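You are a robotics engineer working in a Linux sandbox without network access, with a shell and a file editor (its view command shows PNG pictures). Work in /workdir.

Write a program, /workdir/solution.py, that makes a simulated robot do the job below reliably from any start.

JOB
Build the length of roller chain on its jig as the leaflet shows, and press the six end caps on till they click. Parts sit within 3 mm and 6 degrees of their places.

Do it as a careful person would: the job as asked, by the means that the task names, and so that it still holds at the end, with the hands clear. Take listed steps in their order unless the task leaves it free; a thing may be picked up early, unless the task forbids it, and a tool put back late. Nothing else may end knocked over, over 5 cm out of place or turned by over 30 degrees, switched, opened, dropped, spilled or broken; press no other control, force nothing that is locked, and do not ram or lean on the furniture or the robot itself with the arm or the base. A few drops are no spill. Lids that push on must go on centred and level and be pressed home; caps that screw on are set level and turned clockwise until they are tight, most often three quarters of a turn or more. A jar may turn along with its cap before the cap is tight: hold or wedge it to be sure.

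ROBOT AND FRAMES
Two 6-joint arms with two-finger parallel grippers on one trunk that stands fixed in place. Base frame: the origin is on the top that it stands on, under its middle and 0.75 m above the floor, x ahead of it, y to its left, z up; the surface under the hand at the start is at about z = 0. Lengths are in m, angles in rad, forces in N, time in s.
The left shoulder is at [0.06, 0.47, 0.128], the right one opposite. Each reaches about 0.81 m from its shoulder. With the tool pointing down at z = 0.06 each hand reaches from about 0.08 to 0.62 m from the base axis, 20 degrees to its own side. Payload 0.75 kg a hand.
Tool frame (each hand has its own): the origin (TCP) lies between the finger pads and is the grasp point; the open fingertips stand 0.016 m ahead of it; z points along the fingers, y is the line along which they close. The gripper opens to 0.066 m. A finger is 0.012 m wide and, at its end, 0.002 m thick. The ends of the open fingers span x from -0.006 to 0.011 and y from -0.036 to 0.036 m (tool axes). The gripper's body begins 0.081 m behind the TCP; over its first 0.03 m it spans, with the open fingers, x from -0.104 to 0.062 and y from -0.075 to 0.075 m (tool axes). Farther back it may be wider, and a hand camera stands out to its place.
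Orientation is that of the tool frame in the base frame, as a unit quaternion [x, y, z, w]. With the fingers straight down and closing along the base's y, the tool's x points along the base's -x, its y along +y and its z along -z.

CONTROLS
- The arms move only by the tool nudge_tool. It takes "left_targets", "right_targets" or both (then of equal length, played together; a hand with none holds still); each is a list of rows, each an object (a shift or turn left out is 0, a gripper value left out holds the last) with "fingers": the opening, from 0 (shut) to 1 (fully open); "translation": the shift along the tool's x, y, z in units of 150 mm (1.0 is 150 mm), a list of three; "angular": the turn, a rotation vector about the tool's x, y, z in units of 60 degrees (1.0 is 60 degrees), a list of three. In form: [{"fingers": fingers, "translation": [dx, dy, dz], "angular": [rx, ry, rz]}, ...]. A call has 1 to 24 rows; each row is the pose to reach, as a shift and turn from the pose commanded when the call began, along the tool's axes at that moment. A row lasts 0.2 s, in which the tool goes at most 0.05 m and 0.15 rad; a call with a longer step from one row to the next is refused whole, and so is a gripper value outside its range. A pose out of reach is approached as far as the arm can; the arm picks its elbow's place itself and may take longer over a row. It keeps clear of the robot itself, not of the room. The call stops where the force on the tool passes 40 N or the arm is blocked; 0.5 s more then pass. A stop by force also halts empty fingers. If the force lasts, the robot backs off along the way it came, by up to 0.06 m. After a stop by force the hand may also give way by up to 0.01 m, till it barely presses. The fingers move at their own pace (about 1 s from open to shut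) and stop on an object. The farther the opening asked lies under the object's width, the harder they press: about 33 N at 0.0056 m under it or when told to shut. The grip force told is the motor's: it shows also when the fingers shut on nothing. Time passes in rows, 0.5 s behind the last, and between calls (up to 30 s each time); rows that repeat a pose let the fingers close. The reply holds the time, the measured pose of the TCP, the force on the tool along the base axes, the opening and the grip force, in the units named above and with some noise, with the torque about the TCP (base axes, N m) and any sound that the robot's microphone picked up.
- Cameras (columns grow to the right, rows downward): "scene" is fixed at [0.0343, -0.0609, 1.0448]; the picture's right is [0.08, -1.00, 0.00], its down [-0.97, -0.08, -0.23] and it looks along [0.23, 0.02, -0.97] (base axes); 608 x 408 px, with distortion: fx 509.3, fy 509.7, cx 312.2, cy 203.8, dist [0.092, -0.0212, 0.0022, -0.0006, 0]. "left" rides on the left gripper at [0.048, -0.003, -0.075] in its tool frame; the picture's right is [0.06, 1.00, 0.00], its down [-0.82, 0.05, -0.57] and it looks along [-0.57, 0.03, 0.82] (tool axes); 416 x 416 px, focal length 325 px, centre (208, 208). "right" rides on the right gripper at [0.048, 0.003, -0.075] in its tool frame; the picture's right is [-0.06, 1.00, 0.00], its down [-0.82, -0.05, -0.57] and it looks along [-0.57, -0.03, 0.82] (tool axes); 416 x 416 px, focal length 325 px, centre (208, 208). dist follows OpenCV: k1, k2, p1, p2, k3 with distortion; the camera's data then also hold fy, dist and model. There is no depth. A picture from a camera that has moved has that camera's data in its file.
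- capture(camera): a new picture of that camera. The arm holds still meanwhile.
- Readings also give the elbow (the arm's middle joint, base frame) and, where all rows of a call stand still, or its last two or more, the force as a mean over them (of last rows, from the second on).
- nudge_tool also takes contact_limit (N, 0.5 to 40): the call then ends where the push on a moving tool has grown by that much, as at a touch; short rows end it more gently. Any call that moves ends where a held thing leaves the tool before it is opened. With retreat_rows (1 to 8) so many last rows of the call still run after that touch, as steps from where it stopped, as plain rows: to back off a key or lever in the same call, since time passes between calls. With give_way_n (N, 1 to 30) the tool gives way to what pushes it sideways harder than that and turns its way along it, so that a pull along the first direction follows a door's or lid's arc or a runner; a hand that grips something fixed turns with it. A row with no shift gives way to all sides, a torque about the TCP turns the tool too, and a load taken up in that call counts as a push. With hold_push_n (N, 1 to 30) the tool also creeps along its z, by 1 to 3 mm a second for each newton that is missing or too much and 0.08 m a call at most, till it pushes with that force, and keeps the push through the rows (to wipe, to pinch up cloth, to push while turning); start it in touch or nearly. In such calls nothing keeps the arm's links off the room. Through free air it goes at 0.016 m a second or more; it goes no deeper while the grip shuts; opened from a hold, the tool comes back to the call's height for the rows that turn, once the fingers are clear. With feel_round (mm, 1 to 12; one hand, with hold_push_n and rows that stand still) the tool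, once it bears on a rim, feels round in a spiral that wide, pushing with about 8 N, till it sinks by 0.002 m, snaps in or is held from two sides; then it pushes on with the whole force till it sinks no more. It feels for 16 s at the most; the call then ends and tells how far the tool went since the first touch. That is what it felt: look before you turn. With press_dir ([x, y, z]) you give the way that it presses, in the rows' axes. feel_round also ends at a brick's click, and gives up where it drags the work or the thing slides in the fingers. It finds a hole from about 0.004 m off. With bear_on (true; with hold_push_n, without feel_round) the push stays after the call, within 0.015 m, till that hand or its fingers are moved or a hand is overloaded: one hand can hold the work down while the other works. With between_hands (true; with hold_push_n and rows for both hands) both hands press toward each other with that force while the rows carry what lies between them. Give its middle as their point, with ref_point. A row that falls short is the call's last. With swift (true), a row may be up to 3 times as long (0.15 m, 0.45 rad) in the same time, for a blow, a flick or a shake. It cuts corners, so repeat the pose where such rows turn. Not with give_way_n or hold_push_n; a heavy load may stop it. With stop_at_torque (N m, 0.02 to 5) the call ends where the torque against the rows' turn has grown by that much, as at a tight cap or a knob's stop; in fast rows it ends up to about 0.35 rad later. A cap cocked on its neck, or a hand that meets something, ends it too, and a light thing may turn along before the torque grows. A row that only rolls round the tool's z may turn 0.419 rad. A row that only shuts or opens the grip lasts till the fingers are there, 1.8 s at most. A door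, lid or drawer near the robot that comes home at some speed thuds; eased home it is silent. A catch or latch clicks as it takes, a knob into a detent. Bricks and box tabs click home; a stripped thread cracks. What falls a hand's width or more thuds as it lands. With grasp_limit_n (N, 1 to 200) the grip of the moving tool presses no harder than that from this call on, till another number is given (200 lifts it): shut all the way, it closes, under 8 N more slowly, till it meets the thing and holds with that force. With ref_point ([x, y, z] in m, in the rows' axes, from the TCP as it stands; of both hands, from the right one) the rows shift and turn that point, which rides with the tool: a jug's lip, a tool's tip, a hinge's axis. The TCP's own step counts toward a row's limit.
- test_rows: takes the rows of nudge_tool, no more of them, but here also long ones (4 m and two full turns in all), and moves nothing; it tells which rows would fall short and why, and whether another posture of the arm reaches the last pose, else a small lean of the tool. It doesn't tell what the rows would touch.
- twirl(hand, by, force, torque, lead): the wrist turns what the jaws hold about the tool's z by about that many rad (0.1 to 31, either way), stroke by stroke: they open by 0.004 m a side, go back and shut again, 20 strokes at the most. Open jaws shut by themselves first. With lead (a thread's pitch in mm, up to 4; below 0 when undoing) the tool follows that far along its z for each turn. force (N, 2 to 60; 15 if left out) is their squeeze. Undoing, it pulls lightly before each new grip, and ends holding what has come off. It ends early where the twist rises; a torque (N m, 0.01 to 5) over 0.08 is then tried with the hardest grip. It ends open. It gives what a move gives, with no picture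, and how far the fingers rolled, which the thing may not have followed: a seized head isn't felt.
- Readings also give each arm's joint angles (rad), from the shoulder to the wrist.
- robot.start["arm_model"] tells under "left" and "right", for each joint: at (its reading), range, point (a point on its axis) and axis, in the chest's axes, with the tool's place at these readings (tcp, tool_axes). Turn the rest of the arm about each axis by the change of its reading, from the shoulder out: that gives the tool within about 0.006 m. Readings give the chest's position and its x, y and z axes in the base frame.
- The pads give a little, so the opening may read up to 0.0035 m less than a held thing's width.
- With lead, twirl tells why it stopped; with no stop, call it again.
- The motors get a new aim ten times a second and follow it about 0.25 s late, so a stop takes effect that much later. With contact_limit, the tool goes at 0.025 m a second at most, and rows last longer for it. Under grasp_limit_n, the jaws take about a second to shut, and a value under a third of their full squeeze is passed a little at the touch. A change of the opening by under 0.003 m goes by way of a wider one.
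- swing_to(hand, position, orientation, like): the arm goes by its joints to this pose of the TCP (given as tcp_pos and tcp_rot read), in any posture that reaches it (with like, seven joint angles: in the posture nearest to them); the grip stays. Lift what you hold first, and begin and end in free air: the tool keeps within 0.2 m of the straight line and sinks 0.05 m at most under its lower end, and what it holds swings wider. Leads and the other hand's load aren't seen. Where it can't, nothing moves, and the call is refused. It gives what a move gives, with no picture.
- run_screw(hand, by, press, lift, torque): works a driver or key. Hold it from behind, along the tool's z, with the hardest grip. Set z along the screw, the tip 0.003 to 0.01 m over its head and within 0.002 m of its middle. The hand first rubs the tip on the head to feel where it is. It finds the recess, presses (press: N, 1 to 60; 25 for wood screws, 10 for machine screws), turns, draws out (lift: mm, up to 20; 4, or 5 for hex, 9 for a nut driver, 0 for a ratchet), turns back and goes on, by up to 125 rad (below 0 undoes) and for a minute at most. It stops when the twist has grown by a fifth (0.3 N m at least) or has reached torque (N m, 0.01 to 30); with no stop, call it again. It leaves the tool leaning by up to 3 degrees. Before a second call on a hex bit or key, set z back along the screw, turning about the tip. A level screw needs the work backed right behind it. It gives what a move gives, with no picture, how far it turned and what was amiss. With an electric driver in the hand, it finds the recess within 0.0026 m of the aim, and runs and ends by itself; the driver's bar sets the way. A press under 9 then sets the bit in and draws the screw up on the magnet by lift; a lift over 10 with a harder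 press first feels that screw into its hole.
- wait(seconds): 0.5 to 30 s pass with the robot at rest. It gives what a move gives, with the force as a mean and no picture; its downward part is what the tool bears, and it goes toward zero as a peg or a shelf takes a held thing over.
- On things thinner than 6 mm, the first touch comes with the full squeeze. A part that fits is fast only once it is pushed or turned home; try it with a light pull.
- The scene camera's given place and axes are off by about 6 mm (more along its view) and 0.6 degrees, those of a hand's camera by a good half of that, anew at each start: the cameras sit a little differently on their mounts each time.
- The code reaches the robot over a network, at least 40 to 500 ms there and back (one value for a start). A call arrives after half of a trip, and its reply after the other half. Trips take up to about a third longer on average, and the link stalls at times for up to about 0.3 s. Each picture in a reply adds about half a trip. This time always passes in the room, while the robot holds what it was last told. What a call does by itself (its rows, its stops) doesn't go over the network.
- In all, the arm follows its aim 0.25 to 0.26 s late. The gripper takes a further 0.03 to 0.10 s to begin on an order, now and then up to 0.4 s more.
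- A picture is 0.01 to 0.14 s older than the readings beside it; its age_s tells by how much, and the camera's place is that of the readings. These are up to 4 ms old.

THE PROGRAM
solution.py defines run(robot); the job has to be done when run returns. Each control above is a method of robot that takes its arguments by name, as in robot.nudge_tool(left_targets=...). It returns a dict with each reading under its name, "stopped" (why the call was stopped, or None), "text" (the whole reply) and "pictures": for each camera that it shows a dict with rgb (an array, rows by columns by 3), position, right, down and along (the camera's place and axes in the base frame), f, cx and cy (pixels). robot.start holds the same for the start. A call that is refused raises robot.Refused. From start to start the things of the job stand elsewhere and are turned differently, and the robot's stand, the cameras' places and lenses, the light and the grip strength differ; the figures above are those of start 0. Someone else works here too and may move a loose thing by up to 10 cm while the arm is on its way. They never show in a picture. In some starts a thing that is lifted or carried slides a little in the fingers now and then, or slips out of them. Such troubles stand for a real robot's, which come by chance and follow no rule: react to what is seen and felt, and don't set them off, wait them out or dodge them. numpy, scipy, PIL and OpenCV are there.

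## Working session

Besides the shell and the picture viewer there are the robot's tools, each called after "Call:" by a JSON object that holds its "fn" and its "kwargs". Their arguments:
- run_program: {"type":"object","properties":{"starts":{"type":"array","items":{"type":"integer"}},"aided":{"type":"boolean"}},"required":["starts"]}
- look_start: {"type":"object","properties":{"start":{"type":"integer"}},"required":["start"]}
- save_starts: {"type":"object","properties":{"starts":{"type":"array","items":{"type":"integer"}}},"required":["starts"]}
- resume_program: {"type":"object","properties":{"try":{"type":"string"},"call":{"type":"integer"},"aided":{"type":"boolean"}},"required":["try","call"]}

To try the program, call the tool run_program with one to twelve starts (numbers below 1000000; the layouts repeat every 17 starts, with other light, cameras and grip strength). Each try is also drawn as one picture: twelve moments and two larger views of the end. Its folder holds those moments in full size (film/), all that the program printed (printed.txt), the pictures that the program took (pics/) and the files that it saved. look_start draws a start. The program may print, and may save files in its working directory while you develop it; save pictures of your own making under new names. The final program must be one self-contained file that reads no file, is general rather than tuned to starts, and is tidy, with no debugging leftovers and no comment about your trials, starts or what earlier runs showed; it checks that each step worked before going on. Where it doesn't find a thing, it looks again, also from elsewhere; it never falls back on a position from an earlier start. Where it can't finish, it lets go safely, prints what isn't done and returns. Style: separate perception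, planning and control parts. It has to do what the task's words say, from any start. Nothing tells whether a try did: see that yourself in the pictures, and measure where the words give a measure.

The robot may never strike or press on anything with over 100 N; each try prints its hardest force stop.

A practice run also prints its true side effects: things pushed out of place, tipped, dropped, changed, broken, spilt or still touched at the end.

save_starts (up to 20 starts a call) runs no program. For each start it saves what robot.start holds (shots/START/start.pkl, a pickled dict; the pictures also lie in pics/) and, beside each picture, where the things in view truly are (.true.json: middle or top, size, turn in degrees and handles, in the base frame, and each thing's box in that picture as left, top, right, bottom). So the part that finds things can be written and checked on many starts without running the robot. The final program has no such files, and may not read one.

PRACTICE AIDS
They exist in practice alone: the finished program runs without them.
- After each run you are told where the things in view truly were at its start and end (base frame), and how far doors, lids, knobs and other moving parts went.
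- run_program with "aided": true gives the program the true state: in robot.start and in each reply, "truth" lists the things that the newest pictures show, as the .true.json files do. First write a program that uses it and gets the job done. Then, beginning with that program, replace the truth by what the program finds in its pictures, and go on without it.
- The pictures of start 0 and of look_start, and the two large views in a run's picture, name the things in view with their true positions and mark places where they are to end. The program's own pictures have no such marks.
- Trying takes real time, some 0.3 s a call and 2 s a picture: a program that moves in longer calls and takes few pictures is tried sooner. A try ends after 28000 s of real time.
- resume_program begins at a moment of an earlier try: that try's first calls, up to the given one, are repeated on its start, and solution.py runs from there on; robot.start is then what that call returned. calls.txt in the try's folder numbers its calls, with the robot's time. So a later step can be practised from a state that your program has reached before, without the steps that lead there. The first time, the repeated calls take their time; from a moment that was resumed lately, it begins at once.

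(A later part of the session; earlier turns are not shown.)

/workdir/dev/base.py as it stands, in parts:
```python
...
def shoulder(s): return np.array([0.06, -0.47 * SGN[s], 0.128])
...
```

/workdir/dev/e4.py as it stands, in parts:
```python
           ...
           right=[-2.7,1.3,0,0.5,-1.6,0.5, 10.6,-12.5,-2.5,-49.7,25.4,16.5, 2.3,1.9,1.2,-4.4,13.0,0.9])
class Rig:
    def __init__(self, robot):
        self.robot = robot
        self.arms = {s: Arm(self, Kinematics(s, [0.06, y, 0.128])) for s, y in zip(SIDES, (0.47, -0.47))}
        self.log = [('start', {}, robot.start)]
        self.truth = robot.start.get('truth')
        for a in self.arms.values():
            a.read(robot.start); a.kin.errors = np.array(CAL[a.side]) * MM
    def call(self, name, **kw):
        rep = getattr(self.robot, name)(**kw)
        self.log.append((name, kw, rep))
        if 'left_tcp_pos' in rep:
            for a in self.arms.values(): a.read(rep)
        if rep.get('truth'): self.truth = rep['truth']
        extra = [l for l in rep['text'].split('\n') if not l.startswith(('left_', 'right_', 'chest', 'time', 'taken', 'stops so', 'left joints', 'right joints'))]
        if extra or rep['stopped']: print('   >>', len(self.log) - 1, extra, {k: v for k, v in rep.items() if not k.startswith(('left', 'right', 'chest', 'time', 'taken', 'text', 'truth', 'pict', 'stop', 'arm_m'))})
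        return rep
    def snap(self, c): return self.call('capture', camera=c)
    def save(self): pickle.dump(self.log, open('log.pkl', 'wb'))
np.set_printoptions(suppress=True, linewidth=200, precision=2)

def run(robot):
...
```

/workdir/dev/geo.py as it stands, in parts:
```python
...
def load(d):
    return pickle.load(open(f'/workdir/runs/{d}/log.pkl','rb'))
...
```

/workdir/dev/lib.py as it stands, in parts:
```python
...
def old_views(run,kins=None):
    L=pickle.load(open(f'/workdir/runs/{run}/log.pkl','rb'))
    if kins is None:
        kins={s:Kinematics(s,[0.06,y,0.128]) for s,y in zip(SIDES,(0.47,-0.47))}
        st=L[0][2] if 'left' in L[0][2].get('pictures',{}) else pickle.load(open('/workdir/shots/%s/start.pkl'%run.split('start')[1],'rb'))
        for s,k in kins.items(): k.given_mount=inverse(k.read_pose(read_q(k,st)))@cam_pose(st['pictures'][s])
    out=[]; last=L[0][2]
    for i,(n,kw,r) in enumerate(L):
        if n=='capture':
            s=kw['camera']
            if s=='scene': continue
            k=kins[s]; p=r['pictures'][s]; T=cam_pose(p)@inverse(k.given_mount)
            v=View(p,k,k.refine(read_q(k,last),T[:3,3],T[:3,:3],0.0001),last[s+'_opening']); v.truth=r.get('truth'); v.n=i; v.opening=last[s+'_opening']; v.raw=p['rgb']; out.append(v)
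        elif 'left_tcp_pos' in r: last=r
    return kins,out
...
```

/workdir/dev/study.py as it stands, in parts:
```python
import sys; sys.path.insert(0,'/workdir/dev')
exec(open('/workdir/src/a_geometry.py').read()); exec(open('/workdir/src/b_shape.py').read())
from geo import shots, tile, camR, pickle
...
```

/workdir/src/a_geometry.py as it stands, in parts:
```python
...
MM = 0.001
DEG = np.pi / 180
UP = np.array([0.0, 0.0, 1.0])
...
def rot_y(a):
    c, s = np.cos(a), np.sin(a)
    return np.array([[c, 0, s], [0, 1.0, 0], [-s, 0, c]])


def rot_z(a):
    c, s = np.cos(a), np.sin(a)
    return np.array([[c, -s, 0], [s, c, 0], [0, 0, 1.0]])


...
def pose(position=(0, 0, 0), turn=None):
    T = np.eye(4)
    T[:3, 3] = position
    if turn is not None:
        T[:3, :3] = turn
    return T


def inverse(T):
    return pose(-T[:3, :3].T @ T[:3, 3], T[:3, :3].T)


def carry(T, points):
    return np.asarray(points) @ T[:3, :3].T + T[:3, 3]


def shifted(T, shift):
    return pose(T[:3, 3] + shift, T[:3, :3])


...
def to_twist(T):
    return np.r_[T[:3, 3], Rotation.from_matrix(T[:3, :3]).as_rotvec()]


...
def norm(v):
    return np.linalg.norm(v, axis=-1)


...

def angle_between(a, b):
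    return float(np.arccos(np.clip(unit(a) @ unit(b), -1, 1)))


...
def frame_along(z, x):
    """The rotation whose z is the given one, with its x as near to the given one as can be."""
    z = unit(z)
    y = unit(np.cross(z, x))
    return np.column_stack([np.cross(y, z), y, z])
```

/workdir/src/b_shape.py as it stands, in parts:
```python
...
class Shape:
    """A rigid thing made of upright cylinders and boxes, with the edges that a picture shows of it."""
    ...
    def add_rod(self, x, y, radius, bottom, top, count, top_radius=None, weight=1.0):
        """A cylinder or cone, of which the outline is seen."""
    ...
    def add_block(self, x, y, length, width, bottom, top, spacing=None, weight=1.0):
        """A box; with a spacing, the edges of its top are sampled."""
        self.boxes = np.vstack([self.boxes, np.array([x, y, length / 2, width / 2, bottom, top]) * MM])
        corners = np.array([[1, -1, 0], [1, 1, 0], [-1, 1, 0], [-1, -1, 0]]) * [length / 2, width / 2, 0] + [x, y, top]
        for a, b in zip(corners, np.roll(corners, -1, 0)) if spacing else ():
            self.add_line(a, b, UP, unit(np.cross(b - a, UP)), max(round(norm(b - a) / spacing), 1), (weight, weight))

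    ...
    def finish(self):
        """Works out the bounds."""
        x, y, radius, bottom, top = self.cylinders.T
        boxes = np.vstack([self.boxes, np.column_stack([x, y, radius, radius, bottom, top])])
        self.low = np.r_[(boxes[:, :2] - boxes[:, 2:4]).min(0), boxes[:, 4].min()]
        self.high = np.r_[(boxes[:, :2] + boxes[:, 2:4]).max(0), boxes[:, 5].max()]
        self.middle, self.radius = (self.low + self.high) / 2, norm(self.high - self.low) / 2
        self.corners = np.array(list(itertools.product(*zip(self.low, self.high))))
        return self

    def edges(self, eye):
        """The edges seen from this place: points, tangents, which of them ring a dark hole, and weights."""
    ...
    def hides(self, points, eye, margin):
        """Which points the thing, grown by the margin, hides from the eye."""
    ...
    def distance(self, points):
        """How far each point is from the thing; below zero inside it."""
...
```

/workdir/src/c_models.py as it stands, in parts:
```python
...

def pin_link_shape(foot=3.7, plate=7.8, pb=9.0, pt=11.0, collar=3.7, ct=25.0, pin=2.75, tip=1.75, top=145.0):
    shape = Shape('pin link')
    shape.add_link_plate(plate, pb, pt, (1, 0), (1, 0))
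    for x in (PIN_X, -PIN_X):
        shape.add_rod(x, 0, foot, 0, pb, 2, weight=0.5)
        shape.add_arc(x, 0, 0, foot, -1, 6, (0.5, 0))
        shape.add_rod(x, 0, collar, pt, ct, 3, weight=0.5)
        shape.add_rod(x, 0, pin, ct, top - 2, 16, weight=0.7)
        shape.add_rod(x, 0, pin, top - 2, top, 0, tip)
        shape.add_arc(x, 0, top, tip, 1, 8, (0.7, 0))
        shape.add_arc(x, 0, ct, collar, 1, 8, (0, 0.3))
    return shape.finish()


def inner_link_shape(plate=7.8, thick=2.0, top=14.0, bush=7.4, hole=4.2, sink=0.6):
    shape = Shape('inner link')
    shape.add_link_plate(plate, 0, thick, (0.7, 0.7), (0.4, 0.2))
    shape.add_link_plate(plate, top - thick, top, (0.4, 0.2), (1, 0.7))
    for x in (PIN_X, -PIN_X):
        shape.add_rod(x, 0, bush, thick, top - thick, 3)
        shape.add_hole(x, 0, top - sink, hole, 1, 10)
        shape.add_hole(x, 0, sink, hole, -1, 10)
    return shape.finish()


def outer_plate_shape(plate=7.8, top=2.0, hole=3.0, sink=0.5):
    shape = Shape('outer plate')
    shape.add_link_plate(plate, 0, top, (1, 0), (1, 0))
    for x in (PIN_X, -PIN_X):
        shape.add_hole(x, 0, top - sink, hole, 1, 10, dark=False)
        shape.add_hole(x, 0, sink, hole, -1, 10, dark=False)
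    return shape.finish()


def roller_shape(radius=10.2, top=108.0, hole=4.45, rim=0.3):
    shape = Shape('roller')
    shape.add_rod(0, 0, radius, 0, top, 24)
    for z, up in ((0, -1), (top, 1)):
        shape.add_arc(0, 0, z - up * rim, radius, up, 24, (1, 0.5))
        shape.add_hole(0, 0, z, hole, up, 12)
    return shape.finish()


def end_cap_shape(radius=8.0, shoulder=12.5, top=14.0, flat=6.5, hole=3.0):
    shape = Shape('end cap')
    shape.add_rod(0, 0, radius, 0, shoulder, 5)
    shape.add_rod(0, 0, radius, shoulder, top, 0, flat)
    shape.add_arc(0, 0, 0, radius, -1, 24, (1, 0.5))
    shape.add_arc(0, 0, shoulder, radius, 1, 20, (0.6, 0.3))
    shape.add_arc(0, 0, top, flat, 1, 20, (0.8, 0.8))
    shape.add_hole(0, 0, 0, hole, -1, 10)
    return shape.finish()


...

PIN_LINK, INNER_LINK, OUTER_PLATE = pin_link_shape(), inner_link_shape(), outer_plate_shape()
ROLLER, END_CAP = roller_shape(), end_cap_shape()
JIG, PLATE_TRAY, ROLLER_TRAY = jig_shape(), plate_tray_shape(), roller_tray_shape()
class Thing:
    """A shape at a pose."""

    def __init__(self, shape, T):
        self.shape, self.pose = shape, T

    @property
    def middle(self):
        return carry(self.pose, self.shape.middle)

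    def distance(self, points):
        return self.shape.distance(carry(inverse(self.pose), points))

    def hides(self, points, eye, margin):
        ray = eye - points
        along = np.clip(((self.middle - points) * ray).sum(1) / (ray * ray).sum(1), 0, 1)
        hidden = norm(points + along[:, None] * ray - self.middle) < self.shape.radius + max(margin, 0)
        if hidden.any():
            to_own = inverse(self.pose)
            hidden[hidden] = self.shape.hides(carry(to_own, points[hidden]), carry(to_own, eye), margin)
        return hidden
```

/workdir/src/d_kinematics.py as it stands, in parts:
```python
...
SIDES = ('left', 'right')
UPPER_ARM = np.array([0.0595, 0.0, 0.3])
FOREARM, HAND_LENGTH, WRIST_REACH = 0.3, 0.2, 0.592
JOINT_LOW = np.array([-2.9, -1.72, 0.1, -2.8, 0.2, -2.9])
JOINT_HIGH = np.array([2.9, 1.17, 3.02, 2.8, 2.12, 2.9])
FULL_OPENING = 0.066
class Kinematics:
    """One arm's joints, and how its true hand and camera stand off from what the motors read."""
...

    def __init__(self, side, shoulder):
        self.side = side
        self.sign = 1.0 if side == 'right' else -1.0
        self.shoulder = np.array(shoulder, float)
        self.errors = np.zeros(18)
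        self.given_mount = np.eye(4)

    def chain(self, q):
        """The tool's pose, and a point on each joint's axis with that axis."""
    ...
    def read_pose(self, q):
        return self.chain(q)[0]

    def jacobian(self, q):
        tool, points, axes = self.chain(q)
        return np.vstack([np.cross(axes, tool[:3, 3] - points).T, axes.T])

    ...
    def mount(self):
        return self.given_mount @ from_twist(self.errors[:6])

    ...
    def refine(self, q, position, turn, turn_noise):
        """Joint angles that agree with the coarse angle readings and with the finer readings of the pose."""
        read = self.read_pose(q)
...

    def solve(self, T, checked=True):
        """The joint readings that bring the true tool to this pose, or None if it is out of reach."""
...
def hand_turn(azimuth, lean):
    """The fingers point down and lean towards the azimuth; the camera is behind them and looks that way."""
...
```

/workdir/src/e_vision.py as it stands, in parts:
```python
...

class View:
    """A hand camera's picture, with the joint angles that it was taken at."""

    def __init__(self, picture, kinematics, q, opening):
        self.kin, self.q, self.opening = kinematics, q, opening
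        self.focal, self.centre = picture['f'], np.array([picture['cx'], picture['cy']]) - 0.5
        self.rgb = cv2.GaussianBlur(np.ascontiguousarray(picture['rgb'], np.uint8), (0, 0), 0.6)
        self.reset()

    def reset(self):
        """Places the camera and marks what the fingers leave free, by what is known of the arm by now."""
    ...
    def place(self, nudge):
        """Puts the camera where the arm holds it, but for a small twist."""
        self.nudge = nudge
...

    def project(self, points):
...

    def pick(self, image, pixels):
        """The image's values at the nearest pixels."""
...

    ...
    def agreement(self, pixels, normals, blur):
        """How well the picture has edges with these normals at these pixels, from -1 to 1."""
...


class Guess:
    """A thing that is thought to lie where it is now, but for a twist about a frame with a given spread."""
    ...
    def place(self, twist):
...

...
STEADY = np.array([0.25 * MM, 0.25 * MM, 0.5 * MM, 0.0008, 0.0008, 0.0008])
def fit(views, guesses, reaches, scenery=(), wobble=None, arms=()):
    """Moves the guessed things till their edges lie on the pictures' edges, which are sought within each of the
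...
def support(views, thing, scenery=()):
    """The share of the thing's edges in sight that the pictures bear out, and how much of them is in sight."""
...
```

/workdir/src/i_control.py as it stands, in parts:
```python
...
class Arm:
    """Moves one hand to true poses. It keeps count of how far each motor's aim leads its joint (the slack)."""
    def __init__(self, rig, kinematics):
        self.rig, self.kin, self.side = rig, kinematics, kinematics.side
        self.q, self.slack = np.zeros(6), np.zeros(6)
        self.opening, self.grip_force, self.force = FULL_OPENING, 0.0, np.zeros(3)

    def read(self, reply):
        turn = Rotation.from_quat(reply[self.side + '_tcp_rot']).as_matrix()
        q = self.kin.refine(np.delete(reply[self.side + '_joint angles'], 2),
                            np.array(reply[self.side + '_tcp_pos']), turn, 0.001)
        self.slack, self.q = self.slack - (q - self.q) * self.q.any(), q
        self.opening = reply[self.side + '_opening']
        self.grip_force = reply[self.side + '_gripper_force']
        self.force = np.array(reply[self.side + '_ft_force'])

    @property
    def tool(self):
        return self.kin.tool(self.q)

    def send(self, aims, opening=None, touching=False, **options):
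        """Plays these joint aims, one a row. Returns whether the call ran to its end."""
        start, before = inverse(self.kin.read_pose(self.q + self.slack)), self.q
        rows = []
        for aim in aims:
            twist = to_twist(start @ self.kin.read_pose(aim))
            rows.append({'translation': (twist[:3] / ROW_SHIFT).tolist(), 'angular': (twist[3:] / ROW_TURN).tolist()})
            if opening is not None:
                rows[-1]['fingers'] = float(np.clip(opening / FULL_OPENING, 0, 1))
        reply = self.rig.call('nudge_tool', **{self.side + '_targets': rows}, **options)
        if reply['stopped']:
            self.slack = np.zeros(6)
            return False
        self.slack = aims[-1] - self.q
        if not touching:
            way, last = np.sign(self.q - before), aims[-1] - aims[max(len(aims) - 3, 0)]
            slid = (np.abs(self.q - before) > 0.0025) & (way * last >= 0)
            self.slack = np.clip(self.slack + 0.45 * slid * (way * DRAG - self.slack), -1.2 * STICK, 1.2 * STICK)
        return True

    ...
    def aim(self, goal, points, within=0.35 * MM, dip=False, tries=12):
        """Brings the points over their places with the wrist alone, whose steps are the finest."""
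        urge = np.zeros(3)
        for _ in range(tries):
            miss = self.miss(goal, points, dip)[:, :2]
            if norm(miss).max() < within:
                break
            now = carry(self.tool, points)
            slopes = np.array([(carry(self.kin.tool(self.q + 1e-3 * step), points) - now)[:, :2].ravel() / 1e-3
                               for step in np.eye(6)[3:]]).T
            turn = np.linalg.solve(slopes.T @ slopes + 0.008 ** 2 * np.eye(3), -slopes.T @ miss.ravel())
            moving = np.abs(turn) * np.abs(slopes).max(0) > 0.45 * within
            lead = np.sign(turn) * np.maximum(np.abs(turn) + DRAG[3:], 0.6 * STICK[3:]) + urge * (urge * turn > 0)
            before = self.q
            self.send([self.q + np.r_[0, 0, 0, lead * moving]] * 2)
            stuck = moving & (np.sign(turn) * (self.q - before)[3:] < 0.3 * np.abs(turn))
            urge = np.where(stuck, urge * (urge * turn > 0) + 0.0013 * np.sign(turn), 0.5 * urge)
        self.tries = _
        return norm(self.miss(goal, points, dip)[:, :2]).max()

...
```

View /tmp/a.png

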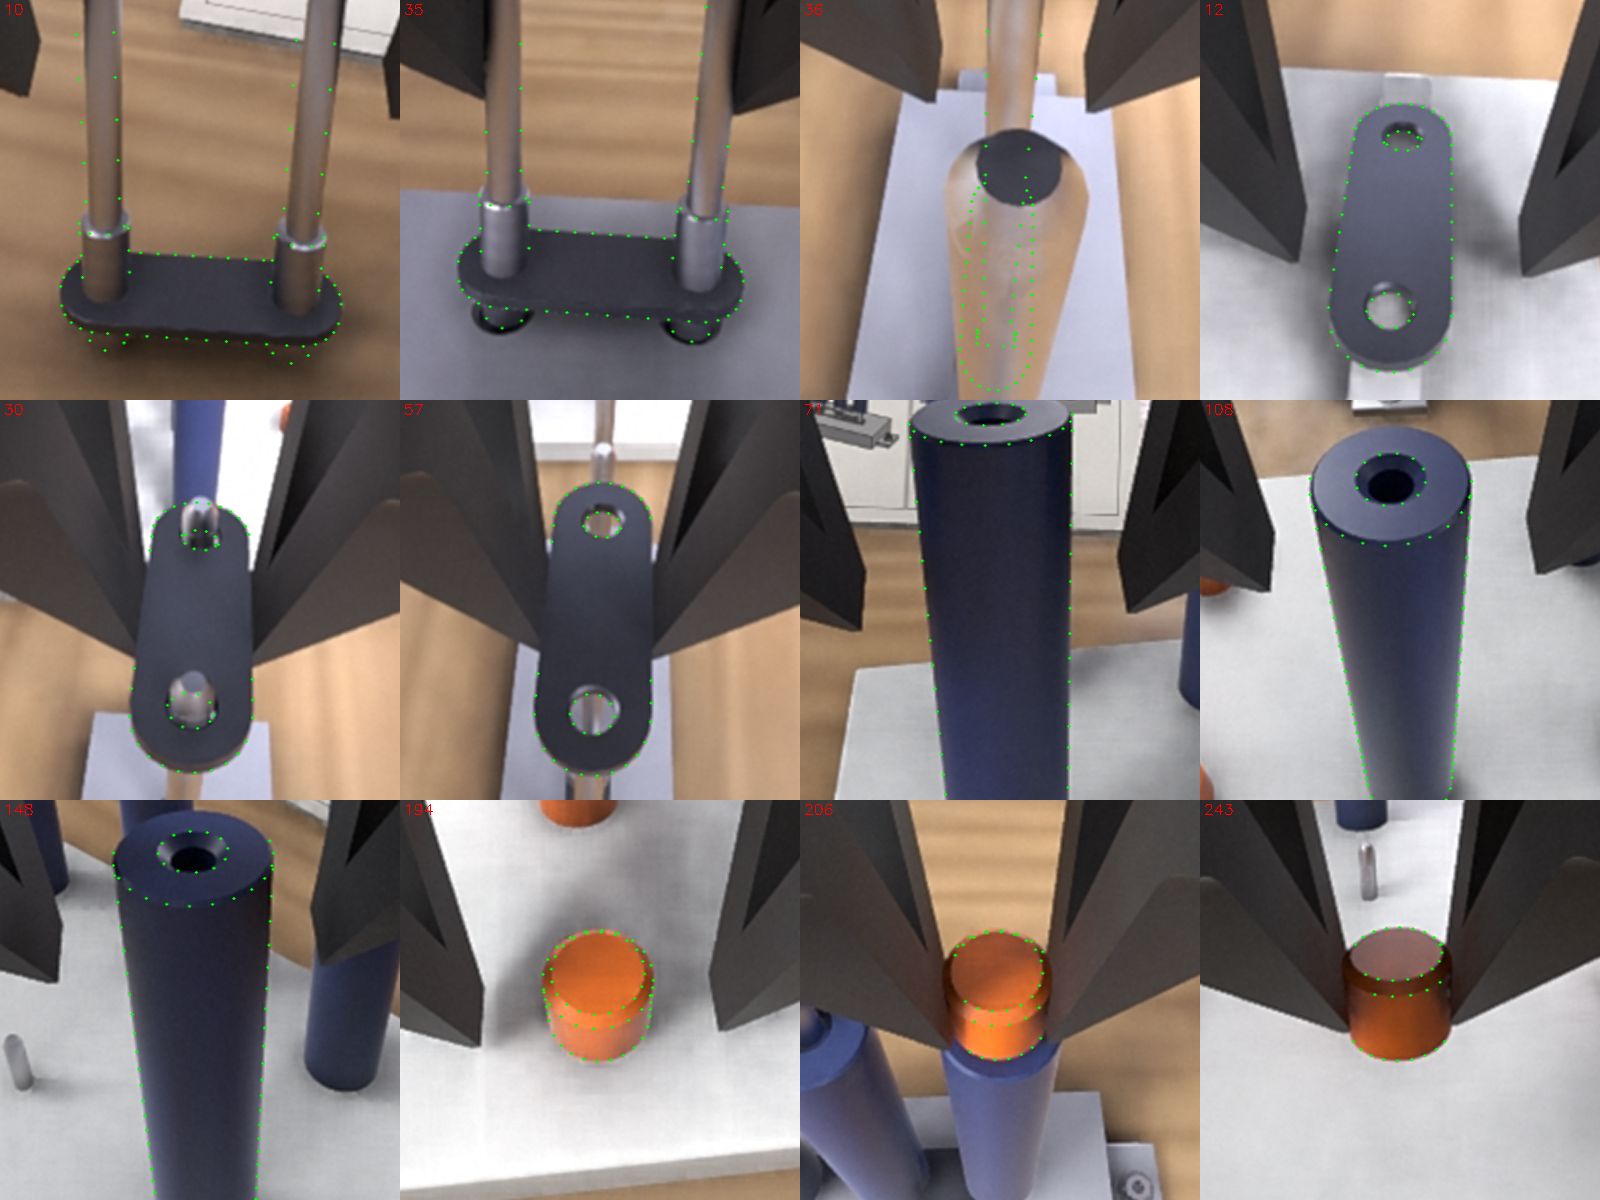

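```bash
cd /workdir; python3 - <<'E'
p='/workdir/src/c_models.py'; s=open(p).read()
s=s.replace("foot=3.7, plate=7.8, pb=9.0, pt=11.0, collar=3.7, ct=25.0, pin=2.75, tip=1.75","foot=3.8, plate=7.8, pb=8.9, pt=11.1, collar=3.95, ct=25.0, pin=2.7, tip=1.6")
s=s.replace("plate=7.8, thick=2.0, top=14.0, bush=7.4, hole=4.2, sink=0.6","plate=7.85, thick=2.0, top=14.0, bush=7.45, hole=4.4, sink=0.2")
s=s.replace("plate=7.8, top=2.0, hole=3.0, sink=0.5","plate=7.85, top=2.2, hole=3.05, sink=0.5").replace("radius=10.2,","radius=10.27,")
s=s.replace("radius=8.0, shoulder=12.5, top=14.0, flat=6.5","radius=7.9, shoulder=12.0, top=13.7, flat=6.5")
s=s.replace('''PIN_LINK, INNER_LINK''','''def block_shape(name, length, width, height):
    shape = Shape(name)
    shape.add_block(0, 0, length, width, 0, height)
    return shape.finish()


def post_shape(name, *levels):
    """Upright cylinders on one axis, each given by its radius and its height."""
    shape = Shape(name)
    for radius, height in levels:
        shape.add_rod(0, 0, radius, 0, height, 0)
    return shape.finish()


PIN_LINK, INNER_LINK''')
open(p,'w').write(s)
p='/workdir/src/b_shape.py'; s=open(p).read()
s=s.replace('''        """Works out the bounds."""''','''        """Works out the bounds, and balls that fill the cylinders.\"\"\"''')
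s=s.replace('''        return self

    def edges''','''        self.balls = np.array([(x, y, z, radius) for x, y, radius, bottom, top in self.cylinders
                               for z in np.linspace(bottom, top, 1 + int((top - bottom) / 0.012))]).reshape(-1, 4)
        return self

    def edges''')
open(p,'w').write(s)
p='/workdir/src/e_vision.py'; s=open(p).read()
s+='''

def search(views, shape, poses, shifts, blur, scenery=()):
    """Tries each pose with each shift. Returns for each pose its best score and the thing so shifted, best first."""
    found = []
    for T in poses:
        thing, totals, count = Thing(shape, T), np.zeros(len(shifts)), 5.0
        for view in views:
            points, normals, _, weights = view.edges(thing, scenery)
            pixels = view.project(carry(T, points) + shifts[:, None])
            totals += view.agreement(pixels, normals, blur) @ weights
            count += weights.sum()
        found.append((totals.max() / count, Thing(shape, shifted(T, shifts[totals.argmax()]))))
    return sorted(found, key=lambda entry: -entry[0])
'''
open(p,'w').write(s)
p='/workdir/src/a_geometry.py'; s=open(p).read()
s=s.replace('''def angle_between(a, b):''','''def steps(half, step):
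    """Evenly spaced numbers about zero."""
    return np.arange(-round(half / step), round(half / step) + 1) * step


def grid(*axes):
    return np.array(list(itertools.product(*axes)), float)


def angle_between(a, b):''')
open(p,'w').write(s)
E
cat > src/f_calibration.py <<'E'


# ======================================================================================================
# Perception: the jig, and the arms' errors as the pictures of it show them
# ======================================================================================================

ON_TABLE = np.array([0.02, 0.02, 0, 0, 0, 0.1])


class Chart:
    """A grid over a part of the table, onto which pictures are laid."""

    def __init__(self, low, high, step):
        self.step = step
        x, y = np.meshgrid(np.arange(low[0], high[0], step), np.arange(low[1], high[1], step), indexing='ij')
        self.places = np.dstack([x, y, 0 * x])

    def lay(self, views, images, height):
        """Each view's image as it falls on the grid at this height; NaN where the view doesn't show it."""
        layers = []
        for view, image in zip(views, images):
            pixels = view.project(self.places + height * UP)
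            layers.append(np.where(view.pick(view.free, pixels) > 0, view.pick(image, pixels), np.nan))
        return np.array(layers, np.float32)

    def best_rectangle(self, image, shape, yaws, rim=0.02):
        """The place where the image is most set within the shape's outline and most clear around it."""
        half = shape.boxes[0, 2:4]
        ticks = steps(norm(half + rim), self.step)
        offsets = grid(ticks, ticks).reshape(len(ticks), len(ticks), 2)
        best = (-np.inf, None)
        for yaw in yaws:
            beyond = (np.abs(offsets @ rot_z(yaw)[:2, :2]) - half).max(2)
            inside, ring = beyond < 0, (beyond >= 0) & (beyond < rim)
            fits = cv2.filter2D(image.astype(np.float32), -1, inside / inside.sum() - ring / ring.sum(),
                                borderType=cv2.BORDER_CONSTANT)
            if fits.max() > best[0]:
                best = fits.max(), Thing(shape, pose(self.places.reshape(-1, 3)[fits.argmax()], rot_z(yaw)))
        return best


def mean_of(layers):
    return np.nansum(layers, 0) / np.maximum(np.isfinite(layers).sum(0), 1)


def warmth(view):
    red, _, blue = np.moveaxis(view.rgb.astype(np.float32), 2, 0)
    return (red - blue) / (red + blue + 10)


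def greyness(chart, views, height):
    """How far each place is something grey or white rather than the table's wood, from 0 to 1."""
    layers = chart.lay(views, map(warmth, views), height)
    for kin in {view.kin for view in views}:
        own = np.array([view.kin is kin for view in views])
        wood = np.nanpercentile(layers[own], 70)
        layers[own] = np.clip((0.7 * wood - layers[own]) / (0.3 * wood), 0, 1)
    return mean_of(layers)


def locate_jig(views):
    """Where the jig roughly is, or None."""
    chart = Chart((0.05, -0.45), (0.5, 0.45), 0.004)
    score, jig = chart.best_rectangle(greyness(chart, views, JIG.high[2]), JIG, steps(60, 3) * DEG - np.pi / 2)
    return jig if score > 0.35 else None


def align(view, jig):
    """Nudges the camera till the jig in its picture is where the given one is. Returns whether that worked."""
    view.place(np.zeros(6))
    if len(view.edges(jig)[0]) < 0.55 * len(JIG.rims):
        return False
    sight = frame_along(jig.middle - view.eye, view.pose[:3, 0])
    shifts = grid(steps(0.03, 0.002), steps(0.03, 0.002), steps(0.012, 0.012)) @ sight.T
    seen = search([view], JIG, [jig.pose @ pose(turn=rot_z(a)) for a in steps(6, 2) * DEG], shifts, 2.0)[0][1]
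    fit([view], [Guess(seen, [0.01] * 3 + [0.05] * 3)], (6, 4, 3, 2))
    view.place(to_twist(inverse(view.pose) @ jig.pose @ inverse(seen.pose) @ view.pose))
    return support([view], jig)[0] > 0.6


def calibrate(views, jig, arms):
    """Fits the arms' errors and the jig's place. Returns for each arm how many views bear the result out."""
    guess = Guess(jig, ON_TABLE)
    aligned = [view for view in views if align(view, jig)]
    for slack in (30, 10, 3):
        fit(aligned, [guess], (4,), wobble=slack * STEADY, arms=arms)
    for view in views:
        view.reset()
    views = [view for view in views if norm(view.eye - jig.middle) < 0.45]
    fit(views, [guess], (5, 3, 2, 1.5, 1.5), wobble=STEADY, arms=arms)
    for view in views:
        view.reset()
    good = [view.kin for view in views if np.all(np.array(support([view], jig)) > (0.6, 80))]
    return [good.count(kin) for kin in arms]
E
cat > src/h_planning.py <<'E'


# ======================================================================================================
# Planning: room for the arms, routes and places to look from
# ======================================================================================================

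# Balls that cover a finger and the hand's body, with a margin that grows away from the fingertips (mm, tool axes).
FINGER_BALLS = np.array([(x, y, z, radius) for z, far, near, y, radius in (
    (15.6, -1.2, 6.7, 1.0, 1.0), (12.5, -1.8, 6.8, 1.8, 2.2), (8, -2.6, 6.8, 2.9, 3.6), (2, -3.6, 6.9, 4.4, 5.2),
    (-6, -5, 7, 6.3, 7.2), (-16, -7, 7.2, 9, 9.5), (-28, -9.5, 8.5, 12.5, 12), (-44, -12, 11, 15.5, 15.5),
    (-63, -9, 9, 16, 19)) for x in (far, near)]) * MM
BODY_BALLS = np.array([(x, y, -90, 26) for x in (-9, 9) for y in (-62, -37, -12, 12, 37, 62)]
                      + [(x, y, z, 31) for x, z in ((-72, -127), (-89, -114)) for y in (-7, 7)]
                      + [(0, 0, -125, 41), (0, 0, -165, 45), (0, 0, -200, 50), (51, 0, -80, 19), (34, 0, -82, 15),
                         (-46, 0, -132, 24)]) * MM
FOREARM_RADIUS, UPPER_ARM_RADIUS = 0.05, 0.052
ARM_BASE, POLE = post_shape('arm base', (116, 84)), post_shape('pole', (66, 28), (48, 75), (22, 1000))
CLEAR_HEIGHT = 0.18         # nothing on the table but the leaflet reaches so high
SIGHT_ANGLE = 28 * DEG      # between the fingers and the middle of what they leave free of the picture


def hand_balls(opening, load=None):
    """Balls in the tool's frame; a load is a Thing whose pose is given in that frame."""
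    finger = FINGER_BALLS + [0, opening / 2, 0, 0]
    held = [] if load is None else [np.column_stack([carry(load.pose, load.shape.balls[:, :3]), load.shape.balls[:, 3]])]
    return np.vstack([finger, finger * [1, -1, 1, 1], BODY_BALLS] + held)


def gaps(points, radii, things, enough=0.03):
    """How much room each ball has to the table and to the things; exact only up to what is enough."""
    flat, radii = points.reshape(-1, 3), np.broadcast_to(radii, points.shape[:-1]).ravel()
    room = np.minimum(flat[:, 2] - radii, enough)
    low, high = flat.min(0) - radii.max() - enough, flat.max(0) + radii.max() + enough
    for thing in things:
        corners = carry(thing.pose, thing.shape.corners)
        own_low, own_high = corners.min(0), corners.max(0)
        if np.all(own_low < high) and np.all(own_high > low):
            near = np.flatnonzero(np.maximum(own_low - flat, flat - own_high).max(1) < radii + enough)
            if len(near):
                room[near] = np.minimum(room[near], thing.distance(flat[near]) - radii[near])
    return room.reshape(points.shape[:-1])


def room(kin, path, balls, things):
    """For each posture of the path, the least room that hand and forearm have to the things and to the robot."""
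    chains = [kin.chain(q) for q in path]
    elbows, wrists = (np.array([chain[1][i] for chain in chains]) for i in (2, 3))
    forearm = wrists[:, None] + np.linspace(0.2, 1, 5)[:, None] * (elbows - wrists)[:, None]
    true = np.array([carry(kin.tool(q), balls[:, :3]) for q in path])
    read = np.array([carry(chain[0], balls[:, :3]) for chain in chains])
    body = [Thing(POLE, pose()), Thing(ARM_BASE, pose(kin.shoulder * [1, 1, 0]))]
    upper = np.array([rot_z(kin.sign * q[0]) @ rot_y(q[1]) @ UP for q in path])[:, None]
    along = np.clip(((read - kin.shoulder) * upper).sum(2), 0, UPPER_ARM[2])[..., None]
    return np.min([gaps(true, balls[:, 3], things).min(1), gaps(read + 0.1 * UP, balls[:, 3], [
                       Thing(part.shape, shifted(part.pose, 0.1 * UP)) for part in body]).min(1),
                   gaps(forearm, FOREARM_RADIUS, list(things) + body[:1]).min(1),
                   (norm(read - kin.shoulder - along * upper) - balls[:, 3]).min(1) - UPPER_ARM_RADIUS], 0)


def strain(kin, q):
    """What a posture costs: near full stretch, a joint's end or a straight wrist the arm is less exact."""
    stretch = norm(kin.chain(q)[1][3] - kin.shoulder)
    spare = np.minimum(q - JOINT_LOW, JOINT_HIGH - q)
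    return (max(stretch - 0.54, 0) / 0.035) ** 2 + (np.maximum(1 - spare / 0.12, 0) ** 2).sum() \
        + (max(0.6 - q[4], 0) / 0.3) ** 2


def within_reach(kin, T):
    """The joint angles for this pose; where it is out of reach, those for a pose nearer to the shoulder."""
    wrist = T[:3, 3] - HAND_LENGTH * T[:3, 2] - kin.shoulder
    out = np.hypot(wrist[0], wrist[1])
    most = np.sqrt(max((WRIST_REACH - 0.008) ** 2 - wrist[2] ** 2, 0.01))
    return np.clip(kin.solve(shifted(T, wrist * [1, 1, 0] * min(most / out - 1, 0)), False), JOINT_LOW, JOINT_HIGH)


def rise(kin, q, balls, height):
    """The postures from q up to where the hand and its load are wholly above this height."""
    T = kin.tool(q)
    lack = height - (carry(T, balls[:, :3])[:, 2] - balls[:, 3]).min()
    return [q] + [within_reach(kin, shifted(T, h * UP)) for h in np.linspace(0, lack, max(int(lack / 0.02) + 2, 1))[1:]
                  if lack > 0]


def in_rows(kin, postures, step=0.03, turn=0.1):
    """A path through the postures, cut into rows that are no longer than this."""
    postures = np.array(postures)
    lengths = [0.0]
    for a, b in zip(postures, postures[1:]):
        twists = np.array([kin.jacobian(q) @ (b - a) for q in (a, (a + b) / 2, b)])
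        lengths.append(lengths[-1] + max(norm(twists[:, :3]).max() / step, norm(twists[:, 3:]).max() / turn,
                                         np.abs(b - a).max() / turn / 1.5, 1e-6))
    marks = np.linspace(0, lengths[-1], int(np.ceil(lengths[-1])) + 1)[1:]
    return np.column_stack([np.interp(marks, lengths, joint) for joint in postures.T])


def route(kin, start, goal, balls, things):
    """Rows that go up, over everything and down to the goal, or None. Close postures are joined directly."""
    def clear(postures, margin, floor):
        path = in_rows(kin, postures, 0.012, 0.06)
        lowest = min((carry(kin.tool(q), balls[:, :3])[:, 2] - balls[:, 3]).min() for q in path)
        ends = room(kin, [postures[0], postures[-1]], balls, things).min()
        return lowest > floor and room(kin, path, balls, things).min() > min(margin, ends - 0.002)

    if norm(kin.tool(start)[:3, 3] - kin.tool(goal)[:3, 3]) < 0.06 and clear([start, goal], 0.012, 0):
        return in_rows(kin, [start, goal])
    up, down = rise(kin, start, balls, CLEAR_HEIGHT + 0.01), rise(kin, goal, balls, CLEAR_HEIGHT + 0.01)[::-1]
    chance = np.random.default_rng(0)
    for attempt in range(150):
        stray = min(attempt, 30) / 30 * (chance.normal(size=6) * [0.3, 0.25, 0.3, 0.4, 0.4, 0.6] - [0, 0.3, 0, 0, 0, 0])
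        over = [up[-1], np.clip((up[-1] + down[0]) / 2 + stray, JOINT_LOW, JOINT_HIGH), down[0]]
        if clear(over, 0.015, CLEAR_HEIGHT - 0.012):
            return in_rows(kin, up + over + down)
    return None


def viewpoint(kin, q_now, target, distance, things, earlier, tilts=(8, 24, 40), roll_worth=0.0):
    """A posture from which the camera sees the target from another side than in the earlier views, or None."""
    options = []
    for azimuth, tilt in grid(np.arange(-180, 180, 22.5), tilts) * DEG:
        turn = hand_turn(azimuth, tilt - SIGHT_ANGLE)
        sight = turn @ [-np.sin(SIGHT_ANGLE), 0, np.cos(SIGHT_ANGLE)]
        eye = target - sight * distance
        q = kin.solve(pose(eye - turn @ kin.mount()[:3, 3], turn))
        if q is not None:
            news = min([angle_between(sight, target - view.eye) + roll_worth * angle_between(turn[:, 1], view.tool[:3, 1])
                        for view in earlier] + [0.7 + roll_worth])
            hidden = any(thing.hides(target[None], eye, 0.004)[0] for thing in things
                         if thing.distance(target[None])[0] > 0.012)
            options.append((0.05 * np.abs(q - q_now).max() + 0.1 * strain(kin, q) + hidden - news, tuple(q)))
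    balls = hand_balls(FULL_OPENING)
    return next((np.array(q) for _, q in sorted(options) if room(kin, [np.array(q)], balls, things)[0] > 0.012), None)
E
python3 - <<'E'
p='/workdir/src/i_control.py'; s=open(p).read()
a=s.index("    def read(self, reply):"); b=s.index("    @property")
s=s[:a]+'''    def read(self, reply):
        turn = Rotation.from_quat(reply[self.side + '_tcp_rot']).as_matrix()
        self.moved_to(self.kin.refine(np.delete(reply[self.side + '_joint angles'], 2),
                                      np.array(reply[self.side + '_tcp_pos']), turn, 0.001))
        self.opening = reply[self.side + '_opening']

    def moved_to(self, q):
        self.slack, self.q = self.slack - (q - self.q) * self.q.any(), q

    def look(self):
        picture = self.rig.call('capture', camera=self.side)['pictures'][self.side]
        T = camera_pose(picture) @ inverse(self.kin.given_mount)
        self.moved_to(self.kin.refine(self.q, T[:3, 3], T[:3, :3], 0.0001))
        return View(picture, self.kin, self.q, self.opening)

'''+s[b:]
s=s.replace("        self.opening, self.grip_force, self.force = FULL_OPENING, 0.0, np.zeros(3)\n","        self.opening = FULL_OPENING\n")
s=s.replace("        if reply['stopped']:","        if reply['stopped'] or 'out of reach' in reply['text']:")
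s=s.replace("        self.tries = _\n","")
s+='''

class Rig:
    """The robot: both arms, kept up to date with every reply."""

    def __init__(self, robot):
        self.robot, self.heard = robot, []
        self.arms = [Arm(self, Kinematics(side)) for side in SIDES]
        for arm in self.arms:
            arm.read(robot.start)
            arm.kin.given_mount = inverse(arm.kin.read_pose(arm.q)) @ camera_pose(robot.start['pictures'][arm.side])

    def call(self, name, **arguments):
        reply = getattr(self.robot, name)(**arguments)
        if 'left_tcp_pos' in reply:
            for arm in self.arms:
                arm.read(reply)
        if reply.get('heard'):
            self.heard.append(str(reply['heard']))
        return reply
'''
open(p,'w').write(s)
p='/workdir/src/d_kinematics.py'; s=open(p).read()
s=s.replace("def __init__(self, side, shoulder):","def __init__(self, side):").replace("self.shoulder = np.array(shoulder, float)","self.shoulder = np.array([0.06, -0.47 * self.sign, 0.128])")
open(p,'w').write(s)
p='/workdir/src/e_vision.py'; s=open(p).read()
s=s.replace('''class View:''','''def camera_pose(picture):
    axes = np.column_stack([picture['right'], picture['down'], picture['along']])
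    return pose(picture['position'], Rotation.from_matrix(axes).as_matrix())


class View:''')
open(p,'w').write(s)
p='/workdir/dev/lib.py'; s=open(p).read()
s=s.replace("kins={s:Kinematics(s,[0.06,y,0.128]) for s,y in zip(SIDES,(0.47,-0.47))}","kins={s:Kinematics(s) for s in SIDES}")
open(p,'w').write(s)
E
python3 - <<'E'
import pickle,glob,numpy as np
for f in sorted(glob.glob('/workdir/shots/*/start.pkl'))[:40]:
    st=pickle.load(open(f,'rb')); 
    print(f.split('/')[-2], st['chest position'], st['chest axes'][0], np.round(st['arm_model']['left']['joints'][0]['point'],4) if 'joints' in st['arm_model']['left'] else list(st['arm_model']['left'].keys()), st['left_tcp_pos'], st['right_tcp_pos'],st['left_tcp_rot'], st['pictures']['left']['f'], st['pictures']['right']['f'],st['pictures']['left']['rgb'].shape)
E
```

```text
0 [0.0002, -0.0, 0.1279] [1.0, 0.0004, 0.0] ['at', 'range', 'point', 'axis', 'slides', 'tcp', 'tool_axes'] [0.2882, -0.001, 0.2125] [0.3084, -0.3259, 0.2802] [0.002, 1.0, 0.008, -0.003] 325.4 325.4 (416, 416, 3)
1 [-0.0001, -0.0, 0.1279] [1.0, 0.0, 0.0] ['at', 'range', 'point', 'axis', 'slides', 'tcp', 'tool_axes'] [0.2879, -0.0008, 0.2121] [0.3373, -0.2455, 0.2152] [0.003, 1.0, 0.008, -0.003] 325.4 325.4 (416, 416, 3)
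10 [-0.0, -0.0, 0.1281] [1.0, 0.0004, 0.0] ['at', 'range', 'point', 'axis', 'slides', 'tcp', 'tool_axes'] [0.3218, 0.1439, 0.2136] [0.3604, -0.2089, 0.214] [0.003, 1.0, 0.007, -0.005] 325.4 325.4 (416, 416, 3)
11 [0.0, -0.0002, 0.1279] [1.0, 0.0, 0.0] ['at', 'range', 'point', 'axis', 'slides', 'tcp', 'tool_axes'] [0.2886, -0.0007, 0.2121] [0.2678, -0.231, 0.3136] [0.003, 1.0, 0.008, -0.004] 325.4 325.4 (416, 416, 3)
12 [0.0, 0.0, 0.1279] [1.0, 0.0004, 0.0] ['at', 'range', 'point', 'axis', 'slides', 'tcp', 'tool_axes'] [0.2883, -0.0075, 0.2124] [0.3325, -0.4938, 0.2372] [0.002, 1.0, 0.008, -0.004] 325.4 325.4 (416, 416, 3)
13 [-0.0, -0.0001, 0.1281] [1.0, 0.0004, 0.0] ['at', 'range', 'point', 'axis', 'slides', 'tcp', 'tool_axes'] [0.2883, -0.005, 0.2122] [0.2457, -0.3728, 0.3196] [0.002, 1.0, 0.008, -0.004] 325.4 325.4 (416, 416, 3)
14 [-0.0001, -0.0001, 0.128] [1.0, 0.0004, 0.0] ['at', 'range', 'point', 'axis', 'slides', 'tcp', 'tool_axes'] [0.3766, 0.1794, 0.2139] [0.3184, -0.1523, 0.2138] [0.002, 1.0, 0.005, -0.005] 325.4 325.4 (416, 416, 3)
15 [0.0001, -0.0001, 0.128] [1.0, 0.0, 0.0] ['at', 'range', 'point', 'axis', 'slides', 'tcp', 'tool_axes'] [0.3433, 0.0788, 0.2133] [0.3011, -0.184, 0.2812] [0.004, 1.0, 0.007, -0.004] 325.4 325.4 (416, 416, 3)
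16 [0.0, 0.0, 0.128] [1.0, 0.0004, 0.0] ['at', 'range', 'point', 'axis', 'slides', 'tcp', 'tool_axes'] [0.3967, 0.4693, 0.2914] [0.3085, -0.3278, 0.2969] [-0.001, 1.0, 0.001, -0.007] 325.4 325.4 (416, 416, 3)
17 [0.0001, -0.0, 0.128] [1.0, 0.0, 0.0] ['at', 'range', 'point', 'axis', 'slides', 'tcp', 'tool_axes'] [0.3969, 0.4706, 0.2954] [0.3118, -0.4624, 0.3001] [0.0, 1.0, -0.001, -0.007] 325.4 325.4 (416, 416, 3)
18 [0.0001, -0.0, 0.1279] [1.0, 0.0004, 0.0] ['at', 'range', 'point', 'axis', 'slides', 'tcp', 'tool_axes'] [0.3496, 0.0438, 0.212] [0.275, -0.2229, 0.3108] [0.003, 1.0, 0.008, -0.005] 325.4 325.4 (416, 416, 3)
19 [0.0002, -0.0001, 0.1281] [1.0, 0.0004, 0.0] ['at', 'range', 'point', 'axis', 'slides', 'tcp', 'tool_axes'] [0.3953, 0.4708, 0.2035] [0.2853, -0.3966, 0.3361] [0.0, 1.0, -0.001, -0.006] 325.4 325.4 (416, 416, 3)
2 [-0.0001, -0.0002, 0.128] [1.0, 0.0, 0.0] ['at', 'range', 'point', 'axis', 'slides', 'tcp', 'tool_axes'] [0.3954, 0.4705, 0.2036] [0.2862, -0.3056, 0.3365] [0.0, 1.0, -0.001, -0.006] 325.4 325.4 (416, 416, 3)
20 [0.0001, -0.0, 0.1279] [1.0, 0.0, 0.0] ['at', 'range', 'point', 'axis', 'slides', 'tcp', 'tool_axes'] [0.3953, 0.4701, 0.203] [0.2867, -0.3045, 0.3333] [0.003, 1.0, 0.002, -0.007] 325.4 325.4 (416, 416, 3)
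21 [0.0001, 0.0001, 0.1281] [1.0, 0.0, 0.0] ['at', 'range', 'point', 'axis', 'slides', 'tcp', 'tool_axes'] [0.3152, 0.1602, 0.2883] [0.262, -0.1214, 0.2139] [0.002, 1.0, 0.006, -0.004] 325.4 325.4 (416, 416, 3)
22 [0.0001, -0.0001, 0.1279] [1.0, 0.0004, 0.0] ['at', 'range', 'point', 'axis', 'slides', 'tcp', 'tool_axes'] [0.3949, 0.4698, 0.2031] [0.3326, -0.42, 0.3341] [0.0, 1.0, 0.001, -0.007] 325.4 325.4 (416, 416, 3)
23 [-0.0001, -0.0001, 0.1281] [1.0, 0.0004, 0.0] ['at', 'range', 'point', 'axis', 'slides', 'tcp', 'tool_axes'] [0.2887, 0.0027, 0.2121] [0.292, -0.3451, 0.2669] [0.002, 1.0, 0.009, -0.004] 325.4 325.4 (416, 416, 3)
24 [0.0002, -0.0001, 0.128] [1.0, 0.0004, 0.0] ['at', 'range', 'point', 'axis', 'slides', 'tcp', 'tool_axes'] [0.2881, 0.0135, 0.2128] [0.4202, -0.3662, 0.2447] [0.003, 1.0, 0.008, -0.004] 325.4 325.4 (416, 416, 3)
25 [0.0001, 0.0001, 0.1281] [1.0, 0.0004, 0.0] ['at', 'range', 'point', 'axis', 'slides', 'tcp', 'tool_axes'] [0.3155, 0.1577, 0.25] [0.3061, -0.1762, 0.2476] [0.002, 1.0, 0.006, -0.004] 325.4 325.4 (416, 416, 3)
26 [0.0001, -0.0, 0.128] [1.0, 0.0004, 0.0] ['at', 'range', 'point', 'axis', 'slides', 'tcp', 'tool_axes'] [0.3504, 0.0392, 0.2124] [0.2866, -0.2074, 0.3146] [0.002, 1.0, 0.007, -0.004] 325.4 325.4 (416, 416, 3)
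27 [-0.0001, -0.0001, 0.128] [1.0, 0.0, 0.0] ['at', 'range', 'point', 'axis', 'slides', 'tcp', 'tool_axes'] [0.3772, 0.1778, 0.2134] [0.3656, -0.2006, 0.2136] [0.003, 1.0, 0.006, -0.006] 325.4 325.4 (416, 416, 3)
28 [0.0001, -0.0, 0.128] [1.0, 0.0, 0.0] ['at', 'range', 'point', 'axis', 'slides', 'tcp', 'tool_axes'] [0.3507, 0.0331, 0.2122] [0.3444, -0.312, 0.2952] [0.003, 1.0, 0.007, -0.005] 325.4 325.4 (416, 416, 3)
29 [-0.0, -0.0001, 0.1281] [1.0, 0.0004, 0.0] ['at', 'range', 'point', 'axis', 'slides', 'tcp', 'tool_axes'] [0.2879, -0.0104, 0.2123] [0.3023, -0.3367, 0.2618] [0.002, 1.0, 0.008, -0.003] 325.4 325.4 (416, 416, 3)
3 [0.0001, 0.0001, 0.1281] [1.0, 0.0004, 0.0] ['at', 'range', 'point', 'axis', 'slides', 'tcp', 'tool_axes'] [0.3953, 0.4703, 0.2033] [0.2722, -0.369, 0.3029] [0.002, 1.0, 0.001, -0.006] 325.4 325.4 (416, 416, 3)
30 [0.0, 0.0002, 0.1279] [1.0, 0.0, 0.0] ['at', 'range', 'point', 'axis', 'slides', 'tcp', 'tool_axes'] [0.3966, 0.4694, 0.2683] [0.3622, -0.4023, 0.2744] [0.0, 1.0, 0.001, -0.008] 325.4 325.4 (416, 416, 3)
31 [0.0001, -0.0001, 0.1281] [1.0, 0.0004, 0.0] ['at', 'range', 'point', 'axis', 'slides', 'tcp', 'tool_axes'] [0.3753, 0.182, 0.2143] [0.3188, -0.1509, 0.2135] [0.002, 1.0, 0.004, -0.004] 325.4 325.4 (416, 416, 3)
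32 [0.0, 0.0, 0.1279] [1.0, 0.0004, 0.0] ['at', 'range', 'point', 'axis', 'slides', 'tcp', 'tool_axes'] [0.2824, 0.0576, 0.2661] [0.2914, -0.1993, 0.3066] [0.003, 1.0, 0.007, -0.003] 325.4 325.4 (416, 416, 3)
33 [0.0001, -0.0001, 0.128] [1.0, 0.0, 0.0] ['at', 'range', 'point', 'axis', 'slides', 'tcp', 'tool_axes'] [0.288, 0.0008, 0.2123] [0.2887, -0.4392, 0.2591] [0.002, 1.0, 0.009, -0.005] 325.4 325.4 (416, 416, 3)
34 [-0.0001, -0.0002, 0.1279] [1.0, 0.0004, 0.0] ['at', 'range', 'point', 'axis', 'slides', 'tcp', 'tool_axes'] [0.3965, 0.4705, 0.2692] [0.2976, -0.4033, 0.2736] [0.0, 1.0, -0.001, -0.006] 325.4 325.4 (416, 416, 3)
36 [-0.0, 0.0, 0.128] [1.0, 0.0004, 0.0] ['at', 'range', 'point', 'axis', 'slides', 'tcp', 'tool_axes'] [0.2875, 0.0021, 0.2125] [0.339, -0.4781, 0.2556] [0.003, 1.0, 0.008, -0.004] 325.4 325.4 (416, 416, 3)
4 [-0.0001, 0.0001, 0.1281] [1.0, 0.0004, 0.0] ['at', 'range', 'point', 'axis', 'slides', 'tcp', 'tool_axes'] [0.3376, 0.101, 0.2494] [0.3345, -0.113, 0.2134] [0.003, 1.0, 0.006, -0.004] 325.4 325.4 (416, 416, 3)
42 [-0.0001, -0.0001, 0.128] [1.0, 0.0004, 0.0] ['at', 'range', 'point', 'axis', 'slides', 'tcp', 'tool_axes'] [0.3749, 0.1818, 0.2138] [0.3312, -0.1217, 0.2136] [0.002, 1.0, 0.006, -0.005] 325.4 325.4 (416, 416, 3)
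5 [0.0, -0.0, 0.128] [1.0, 0.0, 0.0] ['at', 'range', 'point', 'axis', 'slides', 'tcp', 'tool_axes'] [0.3962, 0.4696, 0.2608] [0.3755, -0.415, 0.2674] [0.0, 1.0, 0.001, -0.007] 325.4 325.4 (416, 416, 3)
6 [0.0, -0.0, 0.128] [1.0, 0.0004, 0.0] ['at', 'range', 'point', 'axis', 'slides', 'tcp', 'tool_axes'] [0.2888, -0.0026, 0.2124] [0.3268, -0.3699, 0.3393] [0.002, 1.0, 0.008, -0.004] 325.4 325.4 (416, 416, 3)
7 [-0.0, 0.0001, 0.1281] [1.0, 0.0, 0.0] ['at', 'range', 'point', 'axis', 'slides', 'tcp', 'tool_axes'] [0.2881, 0.0121, 0.2123] [0.3457, -0.3212, 0.2511] [0.003, 1.0, 0.008, -0.004] 325.4 325.4 (416, 416, 3)
8 [-0.0, 0.0, 0.1279] [1.0, 0.0, 0.0] ['at', 'range', 'point', 'axis', 'slides', 'tcp', 'tool_axes'] [0.3266, 0.133, 0.2135] [0.3699, -0.1929, 0.2139] [0.003, 1.0, 0.006, -0.005] 325.4 325.4 (416, 416, 3)
9 [0.0001, -0.0001, 0.1279] [1.0, 0.0, 0.0] ['at', 'range', 'point', 'axis', 'slides', 'tcp', 'tool_axes'] [0.3498, 0.0443, 0.2125] [0.3468, -0.2322, 0.2143] [0.003, 1.0, 0.007, -0.004] 325.4 325.4 (416, 416, 3)
```

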